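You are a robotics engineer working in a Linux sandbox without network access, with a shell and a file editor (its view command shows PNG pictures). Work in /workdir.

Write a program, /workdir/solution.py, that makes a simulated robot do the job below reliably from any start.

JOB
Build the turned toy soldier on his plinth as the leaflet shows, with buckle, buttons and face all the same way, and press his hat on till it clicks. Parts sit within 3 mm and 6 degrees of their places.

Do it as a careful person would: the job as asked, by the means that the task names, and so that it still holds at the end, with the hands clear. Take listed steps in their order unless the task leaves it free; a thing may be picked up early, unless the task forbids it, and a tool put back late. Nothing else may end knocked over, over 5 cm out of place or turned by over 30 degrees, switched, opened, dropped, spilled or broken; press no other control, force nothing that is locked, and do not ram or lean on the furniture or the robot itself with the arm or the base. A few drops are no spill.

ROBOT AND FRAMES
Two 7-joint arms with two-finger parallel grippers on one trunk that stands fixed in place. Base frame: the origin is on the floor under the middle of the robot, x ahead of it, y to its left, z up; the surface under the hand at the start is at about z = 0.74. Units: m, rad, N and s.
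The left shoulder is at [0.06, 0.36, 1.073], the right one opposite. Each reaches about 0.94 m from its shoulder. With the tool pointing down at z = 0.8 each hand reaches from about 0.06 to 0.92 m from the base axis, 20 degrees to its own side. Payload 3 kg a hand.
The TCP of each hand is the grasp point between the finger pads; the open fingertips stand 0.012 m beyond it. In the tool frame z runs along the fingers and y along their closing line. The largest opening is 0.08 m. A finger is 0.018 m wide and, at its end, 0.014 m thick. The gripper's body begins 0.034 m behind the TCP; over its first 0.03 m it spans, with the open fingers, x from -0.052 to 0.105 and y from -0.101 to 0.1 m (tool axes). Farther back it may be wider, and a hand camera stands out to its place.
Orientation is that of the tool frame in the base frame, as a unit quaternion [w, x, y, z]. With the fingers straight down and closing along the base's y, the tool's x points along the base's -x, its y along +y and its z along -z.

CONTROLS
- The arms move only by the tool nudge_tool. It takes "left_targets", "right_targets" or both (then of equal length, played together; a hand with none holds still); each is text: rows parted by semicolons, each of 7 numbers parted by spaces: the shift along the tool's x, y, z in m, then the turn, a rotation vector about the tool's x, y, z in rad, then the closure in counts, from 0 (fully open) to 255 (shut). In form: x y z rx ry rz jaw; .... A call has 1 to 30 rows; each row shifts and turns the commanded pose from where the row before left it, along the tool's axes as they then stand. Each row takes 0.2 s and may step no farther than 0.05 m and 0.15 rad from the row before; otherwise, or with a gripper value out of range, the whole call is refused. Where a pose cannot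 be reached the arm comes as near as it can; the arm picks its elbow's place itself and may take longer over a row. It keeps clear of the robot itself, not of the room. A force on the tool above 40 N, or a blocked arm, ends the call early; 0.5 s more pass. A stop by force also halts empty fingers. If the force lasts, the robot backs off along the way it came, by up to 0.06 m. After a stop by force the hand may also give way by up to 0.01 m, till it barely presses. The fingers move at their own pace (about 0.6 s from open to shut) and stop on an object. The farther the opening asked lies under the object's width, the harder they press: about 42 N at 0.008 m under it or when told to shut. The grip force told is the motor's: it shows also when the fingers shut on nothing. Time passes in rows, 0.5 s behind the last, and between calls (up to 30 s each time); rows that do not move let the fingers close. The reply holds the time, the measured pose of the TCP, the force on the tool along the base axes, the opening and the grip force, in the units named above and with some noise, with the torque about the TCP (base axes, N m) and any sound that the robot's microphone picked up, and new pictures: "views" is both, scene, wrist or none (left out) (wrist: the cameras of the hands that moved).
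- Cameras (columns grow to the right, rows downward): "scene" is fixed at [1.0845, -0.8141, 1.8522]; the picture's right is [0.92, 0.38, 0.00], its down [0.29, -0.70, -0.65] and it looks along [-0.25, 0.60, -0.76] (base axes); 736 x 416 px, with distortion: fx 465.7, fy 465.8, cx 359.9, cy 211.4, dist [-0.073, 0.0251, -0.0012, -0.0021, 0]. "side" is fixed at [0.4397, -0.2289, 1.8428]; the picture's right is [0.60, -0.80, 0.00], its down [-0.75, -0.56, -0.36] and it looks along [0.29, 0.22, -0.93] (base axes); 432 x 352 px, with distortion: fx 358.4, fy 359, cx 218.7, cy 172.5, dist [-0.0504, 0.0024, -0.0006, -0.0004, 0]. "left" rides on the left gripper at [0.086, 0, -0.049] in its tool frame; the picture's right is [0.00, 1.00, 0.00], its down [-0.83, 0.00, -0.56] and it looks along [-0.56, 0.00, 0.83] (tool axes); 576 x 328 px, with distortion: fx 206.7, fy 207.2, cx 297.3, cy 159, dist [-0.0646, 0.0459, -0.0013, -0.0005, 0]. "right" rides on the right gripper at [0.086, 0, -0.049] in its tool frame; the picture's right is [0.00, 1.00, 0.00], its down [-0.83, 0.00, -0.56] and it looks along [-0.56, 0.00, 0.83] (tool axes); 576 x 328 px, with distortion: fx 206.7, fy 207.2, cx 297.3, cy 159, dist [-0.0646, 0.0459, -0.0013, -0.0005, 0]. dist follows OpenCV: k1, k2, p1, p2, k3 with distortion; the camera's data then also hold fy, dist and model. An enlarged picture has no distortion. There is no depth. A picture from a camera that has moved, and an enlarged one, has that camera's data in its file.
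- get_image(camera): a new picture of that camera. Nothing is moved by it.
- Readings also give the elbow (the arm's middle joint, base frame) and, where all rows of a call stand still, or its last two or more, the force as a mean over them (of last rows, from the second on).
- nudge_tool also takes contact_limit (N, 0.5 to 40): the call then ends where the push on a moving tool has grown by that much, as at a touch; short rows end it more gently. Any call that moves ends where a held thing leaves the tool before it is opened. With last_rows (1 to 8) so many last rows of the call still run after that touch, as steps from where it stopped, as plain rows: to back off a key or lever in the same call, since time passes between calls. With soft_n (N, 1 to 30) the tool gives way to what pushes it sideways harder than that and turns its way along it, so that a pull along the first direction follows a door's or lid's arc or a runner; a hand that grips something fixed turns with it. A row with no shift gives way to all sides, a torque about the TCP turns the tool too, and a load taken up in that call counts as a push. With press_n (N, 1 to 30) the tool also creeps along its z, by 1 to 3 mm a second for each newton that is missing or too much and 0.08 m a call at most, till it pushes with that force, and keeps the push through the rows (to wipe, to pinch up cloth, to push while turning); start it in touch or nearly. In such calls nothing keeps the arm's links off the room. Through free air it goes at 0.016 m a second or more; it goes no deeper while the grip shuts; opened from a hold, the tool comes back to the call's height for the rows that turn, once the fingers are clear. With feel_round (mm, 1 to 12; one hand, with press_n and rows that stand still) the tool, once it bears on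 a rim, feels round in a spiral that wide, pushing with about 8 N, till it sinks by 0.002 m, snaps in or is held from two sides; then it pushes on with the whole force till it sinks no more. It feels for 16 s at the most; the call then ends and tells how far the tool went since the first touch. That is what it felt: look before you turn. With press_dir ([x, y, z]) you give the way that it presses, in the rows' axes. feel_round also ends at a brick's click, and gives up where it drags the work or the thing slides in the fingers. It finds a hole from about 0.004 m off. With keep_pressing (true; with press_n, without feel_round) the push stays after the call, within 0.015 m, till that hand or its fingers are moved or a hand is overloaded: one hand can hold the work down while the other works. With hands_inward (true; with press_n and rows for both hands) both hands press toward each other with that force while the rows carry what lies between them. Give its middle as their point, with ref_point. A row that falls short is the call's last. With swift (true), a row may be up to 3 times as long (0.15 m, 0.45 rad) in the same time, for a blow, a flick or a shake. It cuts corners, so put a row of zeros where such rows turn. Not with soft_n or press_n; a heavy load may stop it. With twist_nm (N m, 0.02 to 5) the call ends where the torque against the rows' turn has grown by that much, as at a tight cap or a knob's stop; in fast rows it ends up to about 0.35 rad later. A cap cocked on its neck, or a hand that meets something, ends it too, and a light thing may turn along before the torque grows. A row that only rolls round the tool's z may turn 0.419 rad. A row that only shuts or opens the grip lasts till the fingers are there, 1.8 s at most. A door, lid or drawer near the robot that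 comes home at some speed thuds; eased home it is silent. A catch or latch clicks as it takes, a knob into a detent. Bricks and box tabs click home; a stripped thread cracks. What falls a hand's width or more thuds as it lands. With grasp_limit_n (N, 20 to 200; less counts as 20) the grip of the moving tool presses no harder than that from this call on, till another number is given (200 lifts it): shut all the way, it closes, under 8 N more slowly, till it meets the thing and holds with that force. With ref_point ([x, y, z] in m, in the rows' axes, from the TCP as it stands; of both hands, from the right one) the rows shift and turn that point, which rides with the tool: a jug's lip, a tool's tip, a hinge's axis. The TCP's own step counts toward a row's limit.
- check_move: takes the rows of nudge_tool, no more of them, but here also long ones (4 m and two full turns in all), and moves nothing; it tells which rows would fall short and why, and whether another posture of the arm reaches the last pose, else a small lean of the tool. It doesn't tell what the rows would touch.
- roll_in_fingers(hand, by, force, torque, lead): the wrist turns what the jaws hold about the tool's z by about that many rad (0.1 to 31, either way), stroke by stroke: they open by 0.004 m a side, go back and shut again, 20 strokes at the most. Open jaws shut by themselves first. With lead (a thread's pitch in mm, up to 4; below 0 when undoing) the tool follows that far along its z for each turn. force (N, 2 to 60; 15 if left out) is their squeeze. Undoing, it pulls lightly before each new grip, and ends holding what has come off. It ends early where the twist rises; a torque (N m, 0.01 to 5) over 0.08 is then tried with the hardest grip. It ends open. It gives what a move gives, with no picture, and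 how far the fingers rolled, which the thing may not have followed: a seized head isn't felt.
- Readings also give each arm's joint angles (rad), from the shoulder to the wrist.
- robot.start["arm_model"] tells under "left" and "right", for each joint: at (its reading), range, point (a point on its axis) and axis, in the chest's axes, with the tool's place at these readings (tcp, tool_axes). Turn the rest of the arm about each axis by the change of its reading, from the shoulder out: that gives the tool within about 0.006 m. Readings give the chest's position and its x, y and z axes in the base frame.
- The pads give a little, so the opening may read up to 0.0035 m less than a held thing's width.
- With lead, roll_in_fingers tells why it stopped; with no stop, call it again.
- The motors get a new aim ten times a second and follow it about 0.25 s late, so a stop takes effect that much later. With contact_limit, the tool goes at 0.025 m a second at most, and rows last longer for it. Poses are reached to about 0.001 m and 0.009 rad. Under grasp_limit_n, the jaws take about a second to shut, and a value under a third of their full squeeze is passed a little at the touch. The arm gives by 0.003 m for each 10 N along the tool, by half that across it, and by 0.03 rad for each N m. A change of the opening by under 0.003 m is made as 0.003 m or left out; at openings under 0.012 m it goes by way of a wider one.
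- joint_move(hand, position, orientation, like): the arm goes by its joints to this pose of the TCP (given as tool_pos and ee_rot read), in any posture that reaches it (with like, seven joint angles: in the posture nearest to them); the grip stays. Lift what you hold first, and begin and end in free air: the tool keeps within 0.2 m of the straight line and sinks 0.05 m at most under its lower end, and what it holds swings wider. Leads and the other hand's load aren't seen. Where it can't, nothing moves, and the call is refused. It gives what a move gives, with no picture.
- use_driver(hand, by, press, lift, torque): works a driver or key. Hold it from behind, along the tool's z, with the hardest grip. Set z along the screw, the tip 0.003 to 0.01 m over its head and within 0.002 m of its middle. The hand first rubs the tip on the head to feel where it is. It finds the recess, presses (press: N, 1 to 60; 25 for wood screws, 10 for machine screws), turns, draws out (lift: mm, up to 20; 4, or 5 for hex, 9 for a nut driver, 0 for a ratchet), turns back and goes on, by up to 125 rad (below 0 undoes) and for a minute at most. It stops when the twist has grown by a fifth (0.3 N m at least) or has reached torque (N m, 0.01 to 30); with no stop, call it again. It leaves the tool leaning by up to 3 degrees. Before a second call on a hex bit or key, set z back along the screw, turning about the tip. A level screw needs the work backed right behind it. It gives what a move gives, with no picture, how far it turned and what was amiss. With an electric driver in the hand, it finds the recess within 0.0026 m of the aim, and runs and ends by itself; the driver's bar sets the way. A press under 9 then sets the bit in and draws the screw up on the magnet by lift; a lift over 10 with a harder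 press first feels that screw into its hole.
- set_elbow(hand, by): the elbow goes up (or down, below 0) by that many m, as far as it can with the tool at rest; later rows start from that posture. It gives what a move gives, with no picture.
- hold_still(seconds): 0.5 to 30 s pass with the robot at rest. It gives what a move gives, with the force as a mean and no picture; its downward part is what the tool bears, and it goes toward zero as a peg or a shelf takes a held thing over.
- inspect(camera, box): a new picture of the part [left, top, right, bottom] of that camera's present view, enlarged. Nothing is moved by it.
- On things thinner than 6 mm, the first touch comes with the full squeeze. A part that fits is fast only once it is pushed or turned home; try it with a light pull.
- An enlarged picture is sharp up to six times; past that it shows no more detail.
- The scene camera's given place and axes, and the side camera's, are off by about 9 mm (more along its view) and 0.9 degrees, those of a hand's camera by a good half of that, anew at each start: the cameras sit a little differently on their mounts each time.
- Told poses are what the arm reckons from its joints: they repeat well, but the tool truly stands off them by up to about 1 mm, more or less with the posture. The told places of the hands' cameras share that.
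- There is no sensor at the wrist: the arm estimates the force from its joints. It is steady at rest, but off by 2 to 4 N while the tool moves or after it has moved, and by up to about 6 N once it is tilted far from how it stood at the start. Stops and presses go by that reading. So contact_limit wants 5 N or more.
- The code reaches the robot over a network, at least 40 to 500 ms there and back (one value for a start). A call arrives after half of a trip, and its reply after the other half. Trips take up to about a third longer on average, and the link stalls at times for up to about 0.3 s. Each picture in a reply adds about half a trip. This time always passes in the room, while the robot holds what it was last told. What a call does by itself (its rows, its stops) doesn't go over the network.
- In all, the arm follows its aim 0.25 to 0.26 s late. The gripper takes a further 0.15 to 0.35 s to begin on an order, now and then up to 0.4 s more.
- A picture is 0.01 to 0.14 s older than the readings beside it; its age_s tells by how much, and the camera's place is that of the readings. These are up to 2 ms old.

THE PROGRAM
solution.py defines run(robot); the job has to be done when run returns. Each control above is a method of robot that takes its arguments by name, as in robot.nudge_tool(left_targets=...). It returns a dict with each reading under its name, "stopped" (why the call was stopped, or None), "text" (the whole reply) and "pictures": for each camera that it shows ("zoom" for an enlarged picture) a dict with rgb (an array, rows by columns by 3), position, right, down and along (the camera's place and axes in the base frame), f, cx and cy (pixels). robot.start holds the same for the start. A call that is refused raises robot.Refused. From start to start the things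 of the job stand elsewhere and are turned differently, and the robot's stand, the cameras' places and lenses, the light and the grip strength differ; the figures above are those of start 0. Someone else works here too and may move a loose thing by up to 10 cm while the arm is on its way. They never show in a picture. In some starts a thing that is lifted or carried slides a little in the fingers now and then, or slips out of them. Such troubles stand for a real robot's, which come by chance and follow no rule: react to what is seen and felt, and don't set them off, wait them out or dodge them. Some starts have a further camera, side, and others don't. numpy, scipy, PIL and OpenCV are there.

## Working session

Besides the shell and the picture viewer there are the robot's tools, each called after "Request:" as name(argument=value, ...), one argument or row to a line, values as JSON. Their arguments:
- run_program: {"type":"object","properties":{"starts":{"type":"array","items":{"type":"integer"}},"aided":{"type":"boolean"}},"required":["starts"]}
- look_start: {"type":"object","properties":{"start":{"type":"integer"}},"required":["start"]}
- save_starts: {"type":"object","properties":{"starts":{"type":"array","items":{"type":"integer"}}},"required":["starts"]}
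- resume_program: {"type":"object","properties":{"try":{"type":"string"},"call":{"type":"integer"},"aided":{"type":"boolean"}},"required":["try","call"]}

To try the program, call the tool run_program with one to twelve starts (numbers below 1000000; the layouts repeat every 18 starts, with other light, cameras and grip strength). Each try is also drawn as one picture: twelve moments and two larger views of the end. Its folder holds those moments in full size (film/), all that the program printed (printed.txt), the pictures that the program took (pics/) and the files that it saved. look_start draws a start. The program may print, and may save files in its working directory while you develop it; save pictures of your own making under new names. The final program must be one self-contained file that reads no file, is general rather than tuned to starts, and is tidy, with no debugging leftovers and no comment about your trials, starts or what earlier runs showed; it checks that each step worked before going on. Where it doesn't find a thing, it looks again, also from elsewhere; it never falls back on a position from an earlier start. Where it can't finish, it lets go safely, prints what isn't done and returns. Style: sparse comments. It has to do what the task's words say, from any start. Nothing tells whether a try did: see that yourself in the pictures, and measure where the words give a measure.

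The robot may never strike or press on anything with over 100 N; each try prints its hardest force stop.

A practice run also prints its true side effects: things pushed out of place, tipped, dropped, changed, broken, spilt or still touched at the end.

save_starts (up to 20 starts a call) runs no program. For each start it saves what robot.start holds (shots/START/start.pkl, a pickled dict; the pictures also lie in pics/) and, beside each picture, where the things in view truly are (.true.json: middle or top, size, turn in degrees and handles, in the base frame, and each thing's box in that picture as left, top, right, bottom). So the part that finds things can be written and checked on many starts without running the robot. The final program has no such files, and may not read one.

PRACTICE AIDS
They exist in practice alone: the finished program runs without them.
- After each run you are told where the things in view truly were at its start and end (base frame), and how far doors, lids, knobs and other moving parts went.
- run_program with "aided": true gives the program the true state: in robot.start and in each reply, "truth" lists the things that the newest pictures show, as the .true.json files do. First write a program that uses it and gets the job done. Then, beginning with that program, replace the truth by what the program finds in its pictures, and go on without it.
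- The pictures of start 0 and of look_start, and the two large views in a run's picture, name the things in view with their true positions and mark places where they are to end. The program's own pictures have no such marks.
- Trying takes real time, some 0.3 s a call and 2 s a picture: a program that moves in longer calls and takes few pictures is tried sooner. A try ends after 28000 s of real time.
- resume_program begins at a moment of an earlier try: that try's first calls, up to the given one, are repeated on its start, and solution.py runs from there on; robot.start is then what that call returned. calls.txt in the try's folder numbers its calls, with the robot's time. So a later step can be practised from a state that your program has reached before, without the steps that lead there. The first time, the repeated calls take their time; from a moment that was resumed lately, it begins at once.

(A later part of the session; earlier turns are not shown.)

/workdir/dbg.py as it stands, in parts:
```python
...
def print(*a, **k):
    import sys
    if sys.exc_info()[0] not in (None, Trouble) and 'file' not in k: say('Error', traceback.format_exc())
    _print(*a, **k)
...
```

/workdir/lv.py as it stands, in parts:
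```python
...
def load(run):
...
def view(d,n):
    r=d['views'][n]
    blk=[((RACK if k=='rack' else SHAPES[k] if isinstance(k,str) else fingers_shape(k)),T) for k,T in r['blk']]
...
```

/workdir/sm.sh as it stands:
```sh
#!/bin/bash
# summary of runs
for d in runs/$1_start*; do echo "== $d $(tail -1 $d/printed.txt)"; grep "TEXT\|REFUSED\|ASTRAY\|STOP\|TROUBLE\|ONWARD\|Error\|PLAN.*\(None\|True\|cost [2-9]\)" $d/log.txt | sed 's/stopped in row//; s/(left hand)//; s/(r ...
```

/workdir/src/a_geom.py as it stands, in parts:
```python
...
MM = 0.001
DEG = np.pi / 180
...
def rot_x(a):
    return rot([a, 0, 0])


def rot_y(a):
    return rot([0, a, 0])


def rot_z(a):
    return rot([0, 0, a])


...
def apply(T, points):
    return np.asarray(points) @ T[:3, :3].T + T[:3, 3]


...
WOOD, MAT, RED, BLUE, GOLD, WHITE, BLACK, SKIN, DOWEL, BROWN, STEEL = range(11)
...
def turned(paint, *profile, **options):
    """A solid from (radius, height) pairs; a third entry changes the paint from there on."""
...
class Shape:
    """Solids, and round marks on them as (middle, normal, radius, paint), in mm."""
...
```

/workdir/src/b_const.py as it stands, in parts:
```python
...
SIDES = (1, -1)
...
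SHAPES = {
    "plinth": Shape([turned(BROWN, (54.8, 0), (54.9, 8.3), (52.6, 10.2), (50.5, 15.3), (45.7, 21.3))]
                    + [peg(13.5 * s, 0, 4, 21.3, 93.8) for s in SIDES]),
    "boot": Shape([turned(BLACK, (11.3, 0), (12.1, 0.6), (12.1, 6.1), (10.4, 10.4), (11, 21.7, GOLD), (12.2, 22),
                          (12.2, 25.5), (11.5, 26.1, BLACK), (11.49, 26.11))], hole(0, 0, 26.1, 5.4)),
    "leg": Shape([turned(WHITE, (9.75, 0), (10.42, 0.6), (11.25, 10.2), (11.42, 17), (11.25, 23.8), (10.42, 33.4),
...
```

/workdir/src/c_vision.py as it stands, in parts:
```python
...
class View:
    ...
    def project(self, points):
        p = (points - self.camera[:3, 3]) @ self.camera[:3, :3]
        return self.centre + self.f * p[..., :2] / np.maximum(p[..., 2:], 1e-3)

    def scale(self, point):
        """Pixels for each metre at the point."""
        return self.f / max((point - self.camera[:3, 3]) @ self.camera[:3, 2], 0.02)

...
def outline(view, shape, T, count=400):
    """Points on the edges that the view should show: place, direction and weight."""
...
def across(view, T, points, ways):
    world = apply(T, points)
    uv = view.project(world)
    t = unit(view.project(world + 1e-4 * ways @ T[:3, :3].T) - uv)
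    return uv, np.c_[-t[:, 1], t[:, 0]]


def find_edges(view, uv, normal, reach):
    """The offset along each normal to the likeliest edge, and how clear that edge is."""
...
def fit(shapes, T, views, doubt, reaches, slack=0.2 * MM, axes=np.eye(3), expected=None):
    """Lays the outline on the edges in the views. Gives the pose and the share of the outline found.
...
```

```bash
cd /workdir && cp -r src bak/src019 && ./sm.sh 019 | cut -c1-2500
```

```text
== runs/019_start12 done 14 clock 1179 real 1441 cpu 175 views 208
 643.2 PLAN right arm None| 643.2 PLAN right arm cost 3.93 rough True w 13 open 20 | 691.3 PLAN right arm None| 691.3 PLAN right arm cost 4.86 rough True w 72 open 80 | 710.7 ASTRAY right [0.15, 0.83, 0.04, 1.37, -0.27, 0.79, -1.83] [0.22, 0.87, 0.03, 1.46, -0.03, 0| 712.2 STOP right stopped : the held thing left the tool; the commanded pose is now the measured| 712.2 TROUBLE the part has slipped out of the fingers|1018.8 ONWARD (np.float64(0.043499497569480725), array([636.4, 52.6, 935.1]))|1102.9 TEXT heard: snap|
== runs/019_start13 done 14 clock 1384 real 1597 cpu 187 views 224
 166.1 TROUBLE the boot is not where it was| 321.7 ONWARD (np.float64(0.07080581395848934), array([729.3, -9. , 789.7]))| 749.0 PLAN right arm None| 749.0 PLAN right arm cost 3.10 rough True w 21 open 28 | 797.7 PLAN right arm None| 797.7 PLAN right arm cost 4.70 rough True w 21 open 28 | 887.1 ONWARD (np.float64(0.40127661823194555), array([704.5, -9. , 846.1]))| 959.7 ONWARD (np.float64(0.6550803582089085), array([779.2, -9.1, 852.4]))|1231.6 TEXT heard: snap|1274.2 ONWARD (np.float64(0.31323949678566865), array([741.7, -8.9, 963.5]))|1274.2 ASTRAY right [0.06, 0.59, -0.0, 1.98, 0.01, 0.58, 0.04] [0.35, 0.55, 0.05, 1.35, 0.06, 1.17|1277.8 STOP right stopped : the held thing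 left the tool; the commanded pose is now the measured|1277.8 TEXT heard: thud|1277.8 TROUBLE the part has slipped out of the fingers|1284.5 ASTRAY right [0.55, 0.17, -0.06, 1.77, 0.01, 1.21, 0.49] [0.14, -0.05, -0.09, 2.05, -0.0, 1|
== runs/019_start14 done 14 clock 1570 real 1783 cpu 247 views 293
 113.3 ONWARD (np.float64(0.08824639573180168), array([699.1, -14.7, 762.7]))| 257.0 ASTRAY left [-0.2, 0.59, 0.18, 2.01, -0.2, 0.55, -2.29] [0.36, 0.67, 0.1, 1.59, -0.09, 0.89| 260.1 STOP left stopped : the held thing left the tool; the commanded pose is now the measured | 260.1 TROUBLE the part has slipped out of the fingers| 470.4 STOP left 3 : the held thing left the tool; the commanded pose is now the | 470.4 TROUBLE the part has slipped out of the fingers| 477.1 ASTRAY left [0.46, 0.21, 0.03, 1.77, -0.0, 1.17, 0.49] [0.06, -0.01, 0.0, 2.05, 0.0, 1.1, 0| 486.7 ASTRAY right [0.49, 0.23, -0.0, 1.74, 0.0, 1.18, 0.49] [0.09, 0.01, -0.02, 2.03, 0.0, 1.11,| 694.6 ONWARD (np.float64(0.06390066811593476), array([703.5, -2.8, 849.8]))| 708.5 ONWARD (np.float64(0.050256636413811825), array([703. , -2.5, 849.9]))| 811.2 PLAN right arm None| 811.2 PLAN right arm cost 3.20 rough True w 13 open 20 | 832.3 STOP right 3 touch| 832.3 TROUBLE 3 touch| 871.5 PLAN right arm None| 871.5 PLAN right arm cost 3.22 rough True w 13 open 20 | 895.9 STOP right 6 touch| 895.9 TROUBLE 6 touch| 941.9 PLAN right arm None| 941.9 PLAN right arm cost 3.44 rough True w 13 open 20 |1000.9 PLAN right arm None|1000.9 PLAN right arm cost 4.80 rough True w 13 open 20 |1225.2 STOP right 3 : the held thing left the tool; the commanded pose is now the|1225.2 TROUBLE the part has slipped out of the fingers|1241.3 ASTRAY left [0.47, 0.21, 0.02, 1.78, -0.0, 1.16, 0.49] [0.08, -0.01, -0.03, 2.05, 0.0, 1.1,|1418.2 TROUBLE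 the hat has moved|1496.6 TEXT heard: snap|
== runs/019_start15 done 9 clock 1609 real 1925 cpu 382 views 321
 610.3 STOP left 8 touch| 612.0 STOP left 5 touch| 632.0 STOP left 8 touch| 634.0 STOP left 6 touch| 651.3 STOP left 8 touch| 653.4 STOP left 7 touch| 672.9 STOP left 8 touch| 674.6 STOP left 5 touch| 694.7 STOP left 7 touch| 696.7 STOP left 7 touch| 716.4 STOP left 7 touch| 718.2 STOP left 6 touch| 720.9 TROUBLE the chest does not go in| 722.3 ONWARD (np.float64(0.13673259875118587), array([664.7, 255.5, 750.7]))| 808.1 TROUBLE the chest has moved| 825.3 ASTRAY right [0.47, 0.23, 0.0, 1.74, 0.0, 1.17, 0.47] [0.08, 0.02, -0.03, 2.02, 0.0, 1.11, | 982.6 ONWARD (np.float64(0.05705282624588688), array([719.3, 31.9, 891.5]))|1108.1 PLAN right arm None|1108.1 PLAN right arm cost 3.12 rough True w 21 open 28 |1128.3 STOP right 3 : the held thing left the tool; the commanded pose is now the|1128.3 TROUBLE the part has slipped out of the fingers|1168.4 PLAN right arm None|1168.4 PLAN right arm None|1168.4 TROUBLE no way to take the arm|1224.9 PLAN right arm None|1224.9 PLAN right arm None|1224.9 TROUBLE no way to take the arm|1244.6 ASTRAY right [0.46, 0.22, 0.02, 1.75, -0.0, 1.17, 0.48] [0.05, 0.02, 0.0, 2.02, 0.0, 1.11, |1255.7 ASTRAY left [0.49, 0.21, 0.01, 1.75, 0.0, 1.19, 0.49] [0.09, -0.02, -0.03, 2.05, -0.0, 1.12|1273.9 PLAN right arm None|1273.9 PLAN right arm None|1273.9 TROUBLE no way to take the arm|1325.4 PLAN right arm None|1325.4 PLAN right arm None|1325.4 TROUBLE no way to take the arm|1379.6 PLAN right arm None|1379.6 PLAN right arm None|1379.6 TROUBLE no way to take the arm|1399.7 ASTRAY right [0.47, 0.23, 0.01, 1.74, -0.0, 1.17, 0.48] [0.06, 0.02, -0.01, 2.02, 0.0, 1.11|1409.2 ASTRAY left [0.5, 0.21, -0.01, 1.75, 0.0, 1.19, 0.49] [0.09, -0.02, -0.03, 2.05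, -0.0, 1.12|1428.3 PLAN right arm None|1428.3 PLAN right arm None|1428.3 TROUBLE no way to take the arm|1477.3 PLAN right arm None|1477.3 PLAN right arm None|1477.3 TROUBLE no way to take the arm|1533.9 PLAN right arm None|1533.9 PLAN right arm None|1533.9 TROUBLE no way to take the arm|1557.3 ASTRAY right [0.47, 0.23, 0.01, 1.74, 0.0, 1.18, 0.48] [0.04, 0.02, 0.01, 2.02, 0.0, 1.11, |1568.4 ASTRAY left [0.47, 0.2, 0.03, 1.76, -0.0, 1.18, 0.5] [0.08, -0.02, -0.02, 2.05, -0.0, 1.12,|1586.7 PLAN right arm None|1586.7 PLAN right arm None|1586.7 TROUBLE no way to take the arm|
== runs/019_start16 done 14 clock 1287 real 1546 cpu 193 views 206
 245.8 TROUBLE the leg is not where it was| 489.0 STOP left 9 touch| 757.8 PLAN right arm None| 757.8 PLAN right arm cost 3.40 rough True w 13 open 20 | 879.5 PLAN right arm None| 879.5 PLAN right arm cost 3.88 rough True w 13 open 20 |1206.2 TEXT heard: snap|
== runs/019_start17 done 14 clock 1482 real 1624 cpu 218 views 255
 133.3 ONWARD (np.float64(0.17137847417944047), array([716.5, -6.3, 762.1]))| 188.4 TROUBLE the boot is not where it was| 653.6 TROUBLE the chest does not sit in the fingers as it should| 665.9 ASTRAY left [0.57, 0.18, -0.1, 1.76, 0.02, 1.21, 0.46] [0.1, -0.03, -0.05, 2.03, -0.0, 1.15| 909.2 STOP right 3 : the held thing left the tool; the commanded pose is now the| 909.2 TROUBLE the part has slipped out of the fingers| 958.6 PLAN right arm cost 2.34 rough False w 21 open 28 |1225.4 ASTRAY right [0.08, 0.63, -0.02, 1.92, 0.03, 0.59, -1.53] [0.36, 0.48, -0.0, 1.62, -0.0, 1.|1228.1 STOP right stopped : the held thing left the tool; the commanded pose is now the measured|1228.1 TROUBLE the part has slipped out of the fingers|1397.6 TEXT heard: snap|
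```

View /workdir/runs/019_start14/film.png

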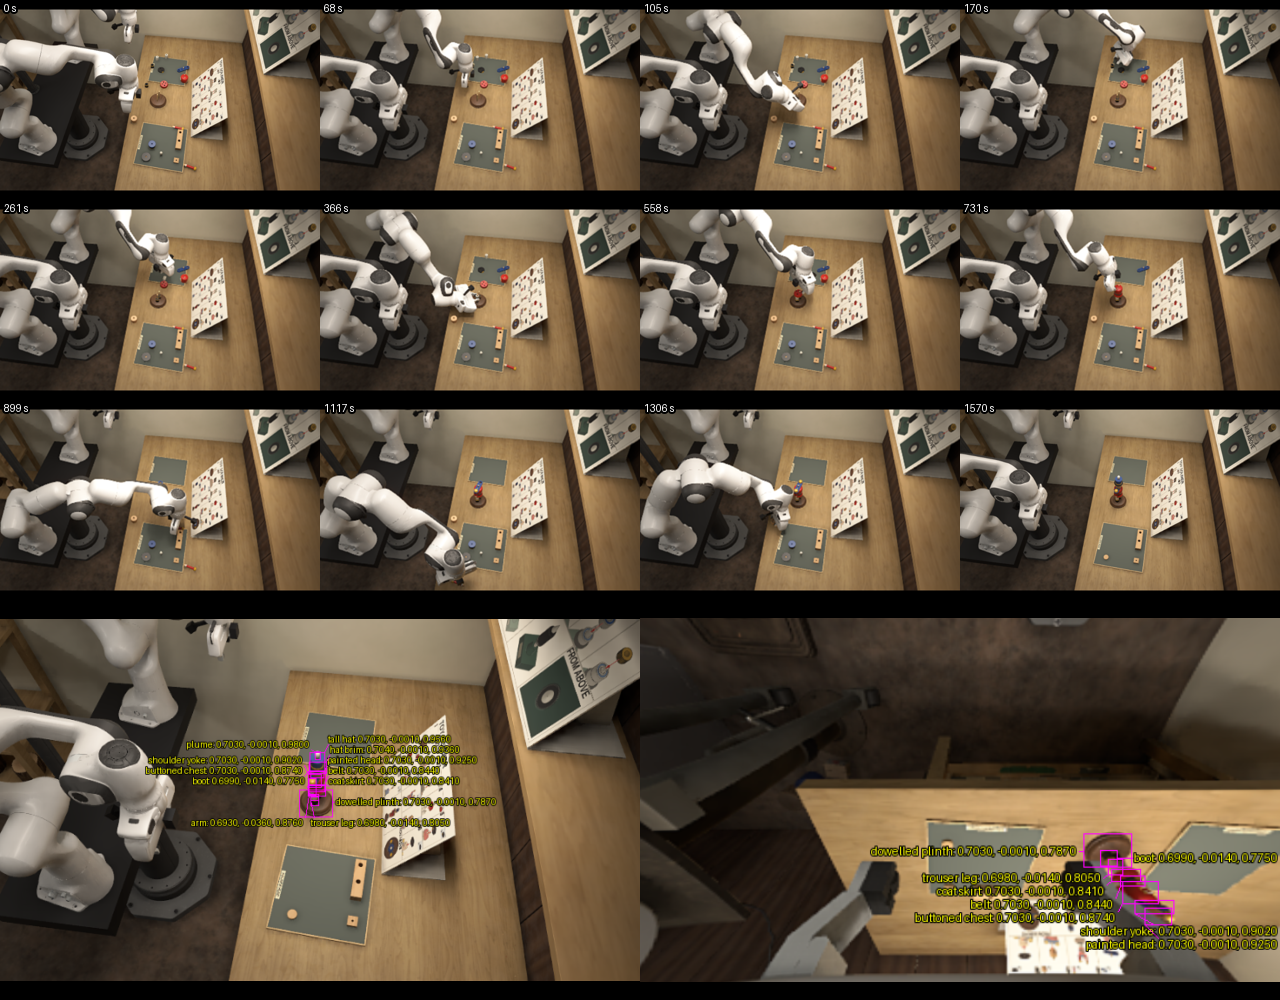

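```bash
cd /workdir && awk '$1>560 && $1<660' runs/019_start15/log.txt | cut -c1-190; echo ......; awk '$1>715 && $1<915' runs/019_start15/log.txt | cut -c1-190
```

```text
 564.7   open 62 -> 61.6
 567.7   measure 84 chest [96] 0.51 d [0.1 0.2 0.7] r [-0.1  0.3  0. ]
 567.7   measure 85 chest [96] 0.51 d [0.  0.  0.1] r [-0.   0.1  0. ]
 569.9   glide {'step': 0.005, 'contact_limit': 9} tcp [834.3 184.7 801.6] miss d [0.7 0.1 0. ] r [ 0.3 -0.2  0. ] F [-0.7  0.3  0.2] w 61.6
 572.3   homed [ 0.  -0.3 -0.1] F [-0.2  0.6 -0.3]
 574.0   glide {'step': 0.003, 'contact_limit': 7} tcp [835.7 186.  787.1] miss d [ 0.1  0.2 -0.5] r [ 0.3 -0.2  0. ] F [-0.3 -0.7  0.3] w 61.6
 575.6   glide {'step': 0.0012, 'contact_limit': 7} tcp [836.5 185.1 782. ] miss d [-0.3  0.3 -0.3] r [ 0.3 -0.2  0. ] F [-0.2  0.   0.7] w 61.6
 576.8   measure 86 chest [96, 97] 0.53 d [-0.   0.  -0.5] r [ 0.1 -0.2 -0. ]
 576.8   measure 87 chest [97] 0.59 d [ 0.1 -0.  -0.1] r [-0.  -0.1 -0. ]
 578.8   open 0 -> 51.5
 581.6 build_in chest
 582.8   held 88 chest [98] 0.56 d [-0.1 -0.1 -0. ] r [0.2 0.4 0.1]
 582.8   route 2 1.1s True [[837.0, 186.0, 812.0], [720.0, 33.0, 949.0], [720.0, 33.0, 909.0]]
 595.9 locate_guide chest
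 602.0   measure 89 soldier [99, 100] 0.75 d [-0.2  0.   0.2] r [ 0.1 -0.  -0. ]
 602.0   measure 90 soldier [99, 100] 0.81 d [ 0. -0. -0.] r [ 0.  -0.  -0.1]
 606.1   held 91 chest [101] 0.54 d [0.1 0.  0.1] r [ 0.1 -0.2 -0.4]
 606.1 start_on chest
 608.0   homed [-0.2 -0.  -0.1] F [-0.4 -0.3  0.3]
 610.3   STOP left stopped in row 8 (left hand): the force on the tool changed by as much as was asked; the c
 610.3   glide {'step': 0.001, 'contact_limit': 6} tcp [719.7  33.1 892.1] miss d [-0.1  0.3  4.2] r [-0.  -0.  -0.1] F [-1.1  0.1  1. ] w 51.3
 612.0   STOP left stopped in row 5 (left hand): the force on the tool changed by as much as was asked; the c
 612.0   glide {'step': 0.001, 'contact_limit': 6} tcp [719.7  33.2 892. ] miss d [0.  0.1 4.4] r [0. 0. 0.] F [-1.2 -0.1  1.1] w 51.3
 614.8   held 92 chest [102] 0.51 d [0.3 0.1 0. ] r [0.2 0.3 0.1]
 615.9 locate_guide chest
 622.0   measure 93 soldier [103, 104] 0.75 d [-0.1 -0.2 -0.1] r [ 0.1 -0.   1.2]
 622.0   measure 94 soldier [103, 104] 0.82 d [ 0.  -0.1  0.1] r [-0.  -0.  -0.1]
 626.2   held 95 chest [105] 0.51 d [ 0.1  0.  -0. ] r [ 0.   0.1 -0. ]
 626.2 start_on chest
 629.7   homed [ 0.3 -0.1 -0.4] F [-1.1 -1.1 -0.7]
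 632.0   STOP left stopped in row 8 (left hand): the force on the tool changed by as much as was asked; the c
 632.0   glide {'step': 0.001, 'contact_limit': 6} tcp [720.1  33.  892.4] miss d [0.9 0.2 4.8] r [-0.2  0.  -0.2] F [-1.1 -0.6  0.4] w 51.3
 634.0   STOP left stopped in row 6 (left hand): the force on the tool changed by as much as was asked; the c
 634.0   glide {'step': 0.001, 'contact_limit': 6} tcp [719.9  32.9 892.3] miss d [-0.2 -0.1  4.9] r [0. 0. 0.] F [-0.7 -0.5  0.3] w 51.3
 636.7   held 96 chest [106] 0.51 d [0.1 0.  0. ] r [-0.1 -0.1  0.1]
 637.8 locate_guide chest
 644.1   measure 97 soldier [107, 108] 0.75 d [-0.1  0.2  0.1] r [-0.  -0.1  0.7]
 644.1   measure 98 soldier [107, 108] 0.85 d [-0.   0.   0.1] r [-0.   0.   0.2]
 648.0   held 99 chest [109] 0.46 d [ 0.6  0.1 -0. ] r [-0.5  0.3 -0.1]
 648.0 start_on chest
 649.1   homed [-0.4 -0.1  0. ] F [-0.1  1.3 -0.7]
 651.3   STOP left stopped in row 8 (left hand): the force on the tool changed by as much as was asked; the c
 651.3   glide {'step': 0.001, 'contact_limit': 6} tcp [720.4  34.2 893.7] miss d [-0.  -0.5  6.2] r [ 0.1  0.1 -0.1] F [0.1 1.5 0.1] w 50.6
 653.4   STOP left stopped in row 7 (left hand): the force on the tool changed by as much as was asked; the c
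 653.4   glide {'step': 0.001, 'contact_limit': 6} tcp [720.2  34.3 893.7] miss d [-0.2  0.1  6.1] r [-0.2 -0.2  0. ] F [ 0.   0.2 -0.4] w 50.6
 655.9   held 100 chest [110] 0.47 d [ 0.2 -0.1 -0. ] r [-0.5  0.3 -0.1]
 657.0 locate_guide chest
......
 716.4   STOP left stopped in row 7 (left hand): the force on the tool changed by as much as was asked; the c
 716.4   glide {'step': 0.001, 'contact_limit': 6} tcp [721.   32.5 893.7] miss d [0.  0.1 5.9] r [ 0.1 -0.1  0.2] F [-0.4  1.1  0.5] w 50.6
 718.2   STOP left stopped in row 6 (left hand): the force on the tool changed by as much as was asked; the c
 718.2   glide {'step': 0.001, 'contact_limit': 6} tcp [721.1  32.5 893.4] miss d [0.1 0.  5.9] r [0. 0. 0.] F [-0.5  1.1  0.4] w 50.6
 720.9   held 112 chest [122] 0.48 d [ 0.1 -0.   0. ] r [-0.   0.6 -0.2]
 720.9 TROUBLE the chest does not go in
 720.9 regain
 720.9 free_hands
 722.3   held 113 chest [123] 0.48 d [ 0.  0. -0.] r [ 0.1  0.2 -0.1]
 722.3 ONWARD (np.float64(0.13673259875118587), array([664.7, 255.5, 750.7]))
 722.3 set_down
 722.3   route 2 0.3s True [[721.0, 31.0, 910.0], [710.0, 76.0, 920.0], [668.0, 254.0, 814.0]]
 728.0   glide {'step': 0.004, 'contact_limit': 8} tcp [667.3 254.5 796.2] miss d [-0.2 -0.   0.5] r [0.1 0.1 0.2] F [-1.3 -0.5 -1.1] w 50.4
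 730.2   glide {'step': 0.0015, 'contact_limit': 6} tcp [667.8 254.8 783.3] miss d [ 0.3  0.3 -0.4] r [0.1 0.1 0.3] F [-2.  -0.6 -1. ] w 50.4
 730.2 let_go
 731.5   open 62 -> 62.3
 734.5 scan
 757.0 find_plinth
 757.0 take_stock
 757.0   wall 0.6800000000000014 
 757.0 do_step chest
 757.0 study chest
 769.1   pin 114 chest [136] 0.69 [664.5 255.9 774.1] tilt 0.2 yaw 94.2
 778.7   pin 115 chest [136, 137] 0.66 [663.7 256.2 774.4] tilt 0.3 yaw -85.8
 794.5   pin 116 chest [136, 137, 138] 0.61 [663.8 256.1 774.2] tilt 0.3 yaw -85.8
 794.5 PLAN left chest cost 0.09 rough False w 52 open 62 toolz [-0.15, -0.1, -0.98] -> [-0.02, -0.17, -0.99] end [718.6  32.  849.9]
 794.5 grasp chest
 804.3   open 62 -> 62.0
 804.3   route 2 0.1s False [[633.0, 234.0, 855.0], [664.0, 256.0, 865.0], [672.0, 261.0, 830.0]]
 808.1   measure 117 chest [139] 0.03 d [-0.3  0.  -0.1] r [ 0. -0. -0.]
 808.1   measure 118 chest [139] 0.02 d [-0.  -0.  -0.1] r [0. 0. 0.]
 808.1   measure 119 chest [139] 0.02 d [-0.1  0.1 -0. ] r [-0. -0.  0.]
 808.1 TROUBLE the chest has moved
 808.1 regain
 808.1 free_hands
 809.7   open 62 -> 62.0
 809.7 scan
 825.3   ASTRAY right [0.47, 0.23, 0.0, 1.74, 0.0, 1.17, 0.47] [0.08, 0.02, -0.03, 2.02, 0.0, 1.11, 0.05] [0.22, 0.02, -0.17, 2.02, 0.01, 1.11, 0.04] [0.6151, -0.3317, 1.081]
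 829.0 find_plinth
 829.0 take_stock
 829.0   wall 0.6800000000000014 
 829.0 do_step chest
 829.0 study chest
 846.4   pin 120 chest [152] 0.38 [651.6 314.2 771.8] tilt 151.4 yaw -77.5
 856.6   pin 121 chest [152, 153] 0.62 [649.1 314.3 774.5] tilt 0.4 yaw -86.8
 867.7   pin 122 chest [152, 153, 154] 0.61 [649.1 314.3 774.4] tilt 0.4 yaw -86.8
 867.7 PLAN left chest cost 0.10 rough False w 52 open 62 toolz [0.14, 0.09, -0.99] -> [0.02, 0.18, -0.98] end [718.6  32.  849.9]
 867.7 grasp chest
 877.1   open 62 -> 62.0
 880.2   measure 123 chest [155] 0.72 d [0.1 0.2 0.6] r [ 0. -0. -0.]
 880.2   measure 124 chest [155] 0.72 d [0. 0. 0.] r [-0.  0. -0.]
 882.4   glide {'step': 0.005, 'contact_limit': 9} tcp [646.7 312.  801.7] miss d [ 0.4 -0.3  0.2] r [-0.1 -0.2  0.1] F [-1.7  1.2  0.4] w 62.0
 885.6   homed [ 0.  -0.3  0.5] F [-2.3  1.   0.7]
 887.3   glide {'step': 0.003, 'contact_limit': 7} tcp [648.1 314.2 786.8] miss d [ 0.2 -0.3  0. ] r [-0.1 -0.2  0.1] F [-1.5  0.5  1.3] w 62.0
 888.9   glide {'step': 0.0012, 'contact_limit': 7} tcp [649.1 314.1 782.1] miss d [ 0.3 -0.3  0.4] r [-0.1 -0.2  0.1] F [-1.   0.4  1.1] w 62.0
 890.0   measure 125 chest [155, 156] 0.74 d [-0.   0.  -0.4] r [ 0.1 -0.2  0. ]
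 890.0   measure 126 chest [156] 0.75 d [ 0.1  0.1 -0.1] r [ 0.1 -0.1  0. ]
 892.1   open 0 -> 50.6
 894.9 build_in chest
 896.0   held 127 chest [157] 0.76 d [ 0.2 -0.1  0. ] r [-0.   0.1 -0.1]
 896.0   route 2 0.3s True [[649.0, 314.0, 812.0], [705.0, 88.0, 920.0], [719.0, 31.0, 910.0]]
 901.9 locate_guide chest
 909.0   measure 128 soldier [158, 159] 0.77 d [-0.1 -0.2 -0.4] r [-0.2  0.1  0. ]
 909.0   measure 129 soldier [158, 159] 0.83 d [ 0.2  0.  -0.4] r [-0.  -0.  -0.1]
 913.3   held 130 chest [160] 0.78 d [ 0.  -0.   0.1] r [-0.1  0.3  0. ]
 913.3 start_on chest
```

```bash
cd /workdir && cat lv.py | head -40; awk '$1>505 && $1<566' runs/019_start15/log.txt | cut -c1-190; S=2 python3 lv.py 019_start15 86 88 91 130
```

```text
from dev import *
def load(run):
    d=pickle.load(open(glob.glob(f'/workdir/runs/{run}/dbg.pkl')[0],'rb')); return d
def view(d,n):
    r=d['views'][n]
    blk=[((RACK if k=='rack' else SHAPES[k] if isinstance(k,str) else fingers_shape(k)),T) for k,T in r['blk']]
    v=View(cv2.imdecode(r['jpg'],1),r['f'],r['c'],r['camera'],blk,[u['wood'] for u in d['views'] if u['h']==r['h'] and u['wood'] is not None][0],r['tool']); v.n=n; v.h=r['h']; v.q=r['q']; return v
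def asm(spec):
    th=[Thing(k,T) for k,T,s in spec]; return Assembly(th,[t for t,(k,T,s) in zip(th,spec) if s])
if __name__=='__main__':
    d=load(sys.argv[1]); ims=[]
    for a in sys.argv[2:]:
        if a[0]=='v': ims.append(overlay(view(d,int(a[1:])),[])); continue
        typ,kind,ns,T0,T,sc=d['log'][int(a)]
        for n in ns[-int(os.environ.get('N',3)):]:
            im=overlay(view(d,n),[(SHAPES[kind] if isinstance(kind,str) else asm(kind),T)] if T is not None else [],n=int(os.environ.get('P',150))); cv2.putText(im,f'{a} v{n} {sc:.2f}',(5,20),0,.6,(255,255,255),2); ims.append(im)
    mont(ims,'v/o.png',int(os.environ.get('C',3)),float(os.environ.get('S',.75)))
 506.3   measure 75 soldier [87, 88] 0.83 d [ 0.4 -0.5 -0.9] r [0.1 0.1 0.2]
 506.3   measure 76 soldier [87, 88] 0.89 d [ 0. -0.  0.] r [ 0. -0. -0.]
 510.4   held 77 belt [89] 0.91 d [ 0.3 -0.1  3.1] r [ 0.  -0.2  2.9]
 510.4 start_on belt
 513.8   homed [-0.2 -0.2 -0.5] F [-0.9 -0.3 -1. ]
 516.0   glide {'step': 0.001, 'contact_limit': 6} tcp [719.   32.8 871.2] miss d [-0.  -0.1  0.2] r [ 0.1 -0.  -0.2] F [-1.2 -0.1  0. ] w 47.7
 516.0 push_home belt
 518.0   glide {'step': 0.002, 'contact_limit': 8} tcp [719.   32.3 857.2] miss d [-0.  -0.6  0.2] r [ 0.1 -0.  -0.2] F [-0.8 -0.3  0. ] w 47.7
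 519.2   held 78 belt [90] 0.74 d [ 0. -0. -0.] r [-0.   0.   0.3]
 519.2   seat error belt 0.8 2.0 0.5
 519.2 let_go
 521.4   open 59 -> 58.7
 524.5 check_seat belt belt
 534.7   measure 79 soldier [91, 92] 0.75 d [0.4 0.3 0.2] r [ 0.1  0.  -0.2]
 534.7   measure 80 belt [91] 0.80 d [-0.2 -0.1  0.1] r [ 0.1 -0.2 -0.1]
 534.7   seat error belt 0.2 0.1 0.3
 534.7 do_step chest
 534.7 study chest
 538.9   pin 81 chest [93] 0.76 [837.8 185.2 774. ] tilt 0.1 yaw 98.4
 547.9   pin 82 chest [93, 94] 0.64 [837.6 185.  774.3] tilt 0.2 yaw 98.3
 555.7   pin 83 chest [93, 94, 95] 0.60 [837.5 185.  774.2] tilt 0.0 yaw 98.4
 555.7 PLAN left chest cost 0.17 rough False w 52 open 62 toolz [0.17, 0.03, -0.98] -> [-0.11, -0.13, -0.98] end [719.   32.6 849.6]
 555.7 grasp chest
 564.7   open 62 -> 61.6
```

View /workdir/v/o.png

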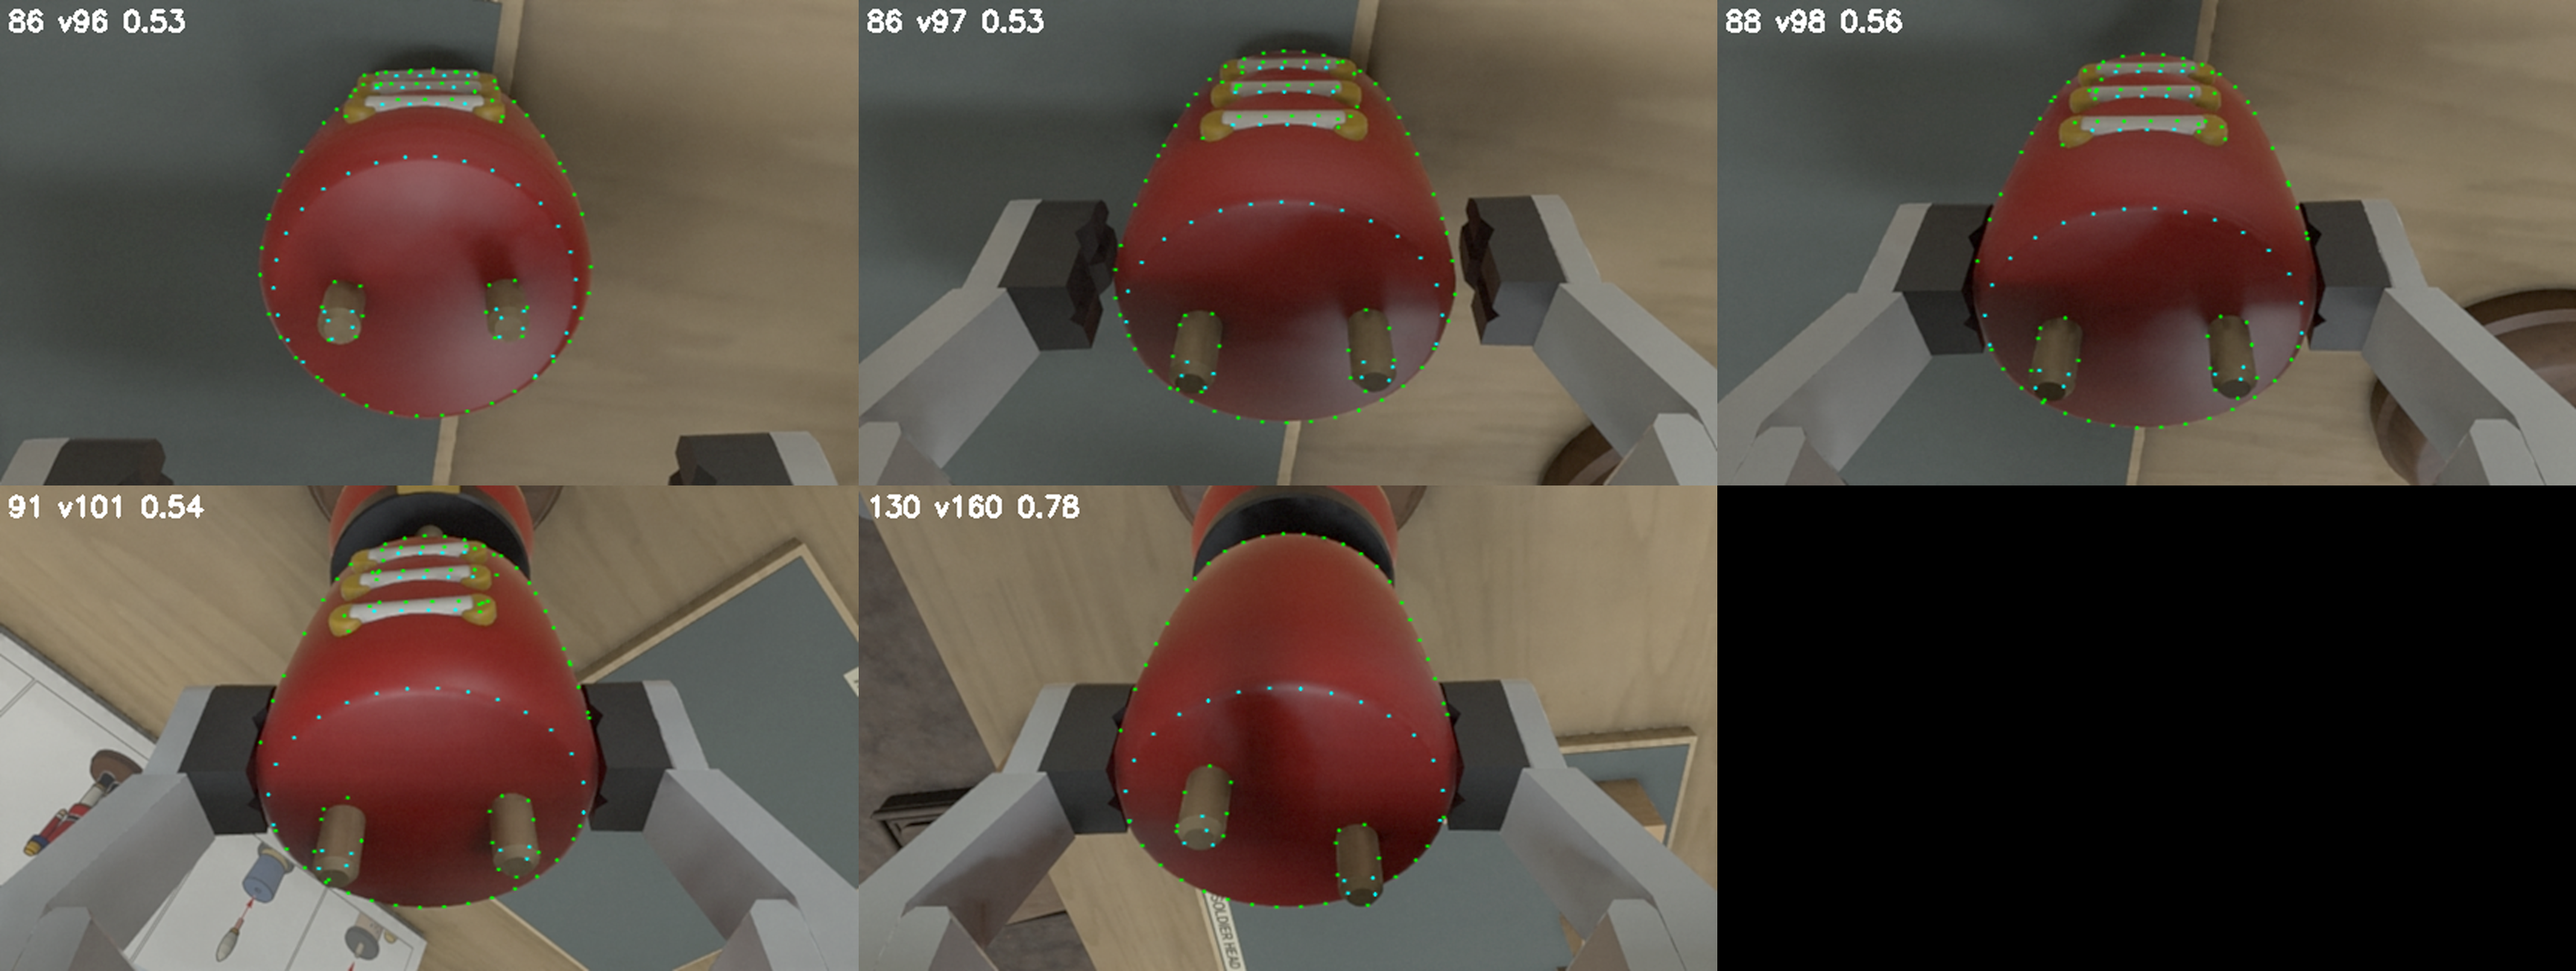

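```bash
cd /workdir && python3 - <<'E'
from lv import *
d=load('019_start15'); ims=[]
for idx,n in ((86,97),(83,95),(83,94),(116,138)):
    typ,kind,ns,T0,T,sc=d['log'][idx]; v=view(d,n)
    c=v.project(apply(T,np.array([0,-.024,.019]))); s=v.scale(T[:3,3])*.018
    x0,y0=int(c[0]-s),int(c[1]-s); im=v.rgb[max(y0,0):int(c[1]+s),max(x0,0):int(c[0]+s)]
    im=cv2.resize(im,(600,600),interpolation=cv2.INTER_CUBIC)
    ims.append(im)
cv2.imwrite('v/o.png',np.vstack([np.hstack(ims[:2]),np.hstack(ims[2:])])[...,::-1])
E
```

```text
(no output)
```

View /workdir/v/o.png

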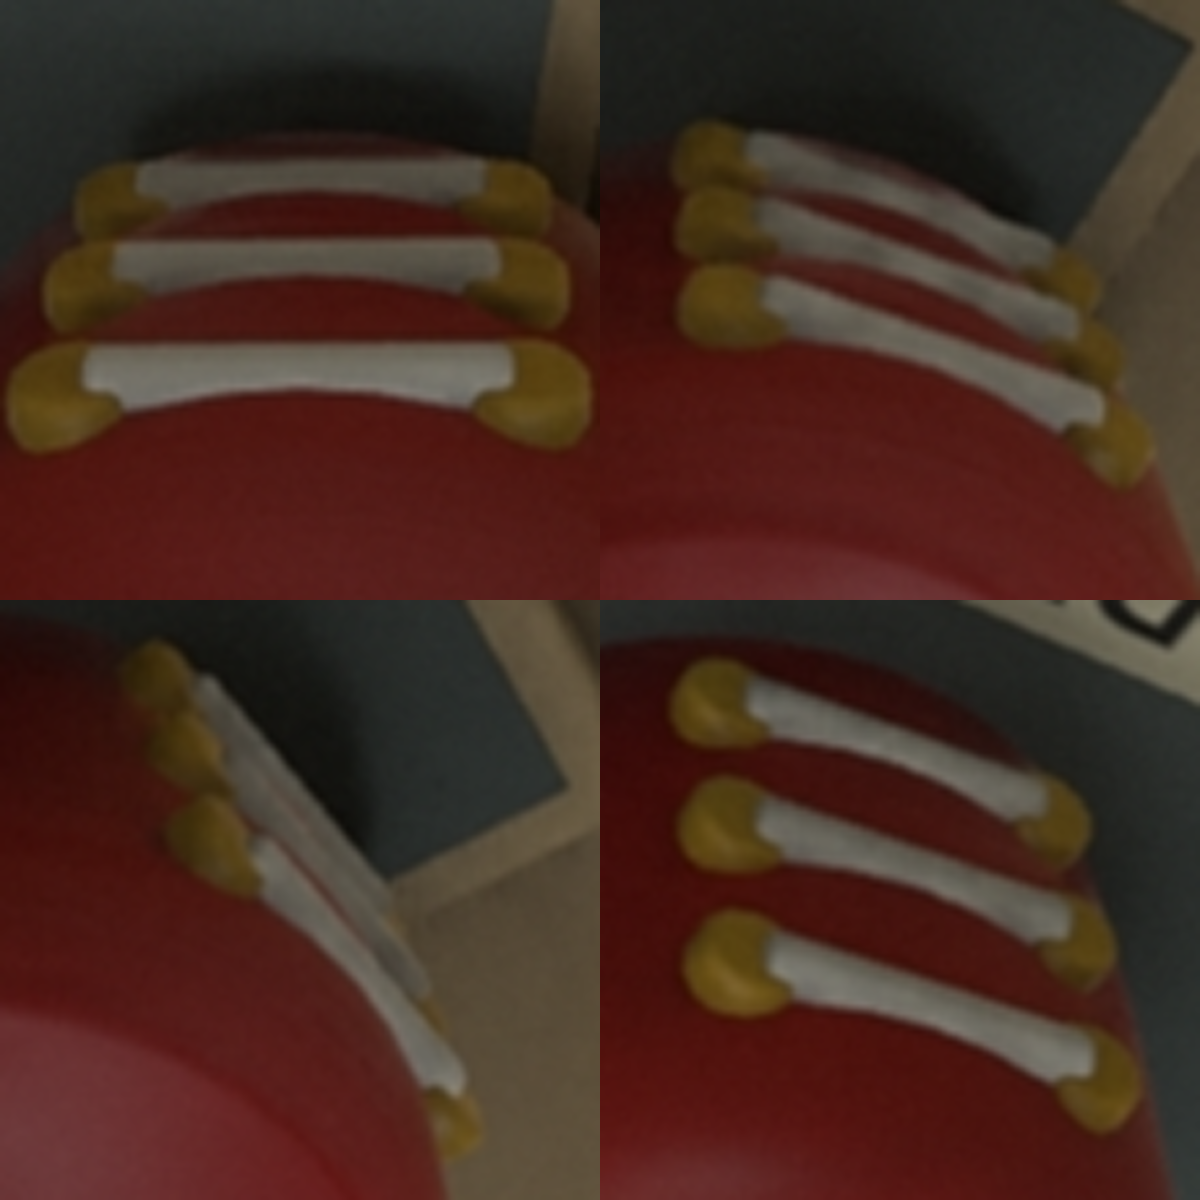

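```bash
cd /workdir && cat > t8.py <<'E'
from lv import *
from scipy.optimize import minimize
cases=[]
for run in sorted(glob.glob('runs/019_start*'))+sorted(glob.glob('runs/017_start*')):
    d=load(run[5:])
    for i,(typ,kind,ns,T0,T,sc) in enumerate(d['log']):
        if kind=='chest' and typ=='pin' and len(ns)==3 and T is not None and T[2,2]>.9:
            cases.append(([view(d,n) for n in ns],T))
print(len(cases))
def make(p):
    zs=p[0:3]; rs=p[3:6]; ys=p[6:9]; ang,r0,h1,r2,h2,rb=p[9:15]
    body=SHAPES['chest'].solids[:3]
    studs=[turned(GOLD,(r0,r-1.5),(r0,r+h1),(r2,r+h2),(0.5*r2,r+h2+.5),at=(0,0,z),sides=16,turn=rot_z(s*ang*DEG)@rot_x(np.pi/2)) for s in SIDES for r,z in zip(rs,zs)]
    rods=[turned(WHITE,(rb,-8),(rb,8),at=(0,-y,z),sides=16,turn=rot_y(np.pi/2)) for y,z in zip(ys,zs)]
    return Shape(body+studs+rods)
def cost(p,cs):
    sh=make(p); tot=n=0
    for vs,T in cs:
        for v in vs:
            pts,ways,w=outline(v,sh,T,1200)
            k=(pts[:,1]<-.019)&(abs(pts[:,0])<.014)&(pts[:,2]>.004)&(pts[:,2]<.033)&(w>.9)
            if k.sum()<60: continue
            uv,nn=across(v,T,pts[k],ways[k]); s=v.scale(T[:3,3])
            off,cl=find_edges(v,uv,nn,.0009*s)
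            tot+=(cl*np.exp(-(off/s/.00035)**2)).mean(); n+=1
    return -tot/n
p=np.array([8.8,18.6,28.4,24.6,25.5,26,24,24.9,25.3,22,2.7,.6,2.0,1.6,1.4])
cs=cases[:9]
best=cost(p,cs); print(best)
for step in (.4,.25,.12):
    for rep in range(2):
        for i in range(len(p)):
            for sg in (1,-1):
                while True:
                    q=p.copy(); q[i]+=sg*step*(2 if i==9 else 1)
                    if q[13]<q[11]+.2: break
                    c=cost(q,cs)
                    if c<best-1e-4: p,best=q,c
                    else: break
    print(step,best,p.round(2).tolist(),flush=True)
sh=make(p)
for vs,T in cases:
    print(*[f'{fit([s]*3,T,vs,[0.01, 0.01, 0.003, 0.1, 0.1, 0.1], np.array([1.5, 1, 0.6, 0.4]) * MM, 0.3 * MM)[1]:.2f}' for s in (SHAPES["chest"],sh)],end=' | ')
E
timeout 570 python3 t8.py
```

```text
21
-0.3338792688477293
0.4 -0.5465297134472004 [8.0, 17.4, 27.2, 25.0, 25.5, 26.4, 24.0, 24.9, 25.3, 22.0, 2.7, 0.2, 2.0, 1.6, 1.4]
0.25 -0.5646048455385836 [8.0, 17.65, 27.2, 25.0, 25.75, 26.15, 24.0, 24.9, 25.3, 22.0, 2.95, -0.05, 2.0, 1.6, 1.4]
0.12 -0.5824817685764114 [7.88, 17.53, 27.32, 24.88, 25.75, 26.27, 24.0, 24.9, 25.54, 22.0, 2.95, 0.19, 2.0, 1.6, 1.4]
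0.71 0.79 | 0.73 0.80 | 0.68 0.79 | 0.65 0.76 | 0.67 0.80 | 0.68 0.77 | 0.69 0.78 | 0.67 0.78 | 0.66 0.75 | 0.68 0.73 | 0.79 0.80 | 0.72 0.83 | 0.64 0.76 | 0.73 0.81 | 0.71 0.79 | 0.66 0.79 | 0.73 0.78 | 0.78 0.80 | 0.71 0.75 | 0.73 0.80 | 0.69 0.78 | 
```

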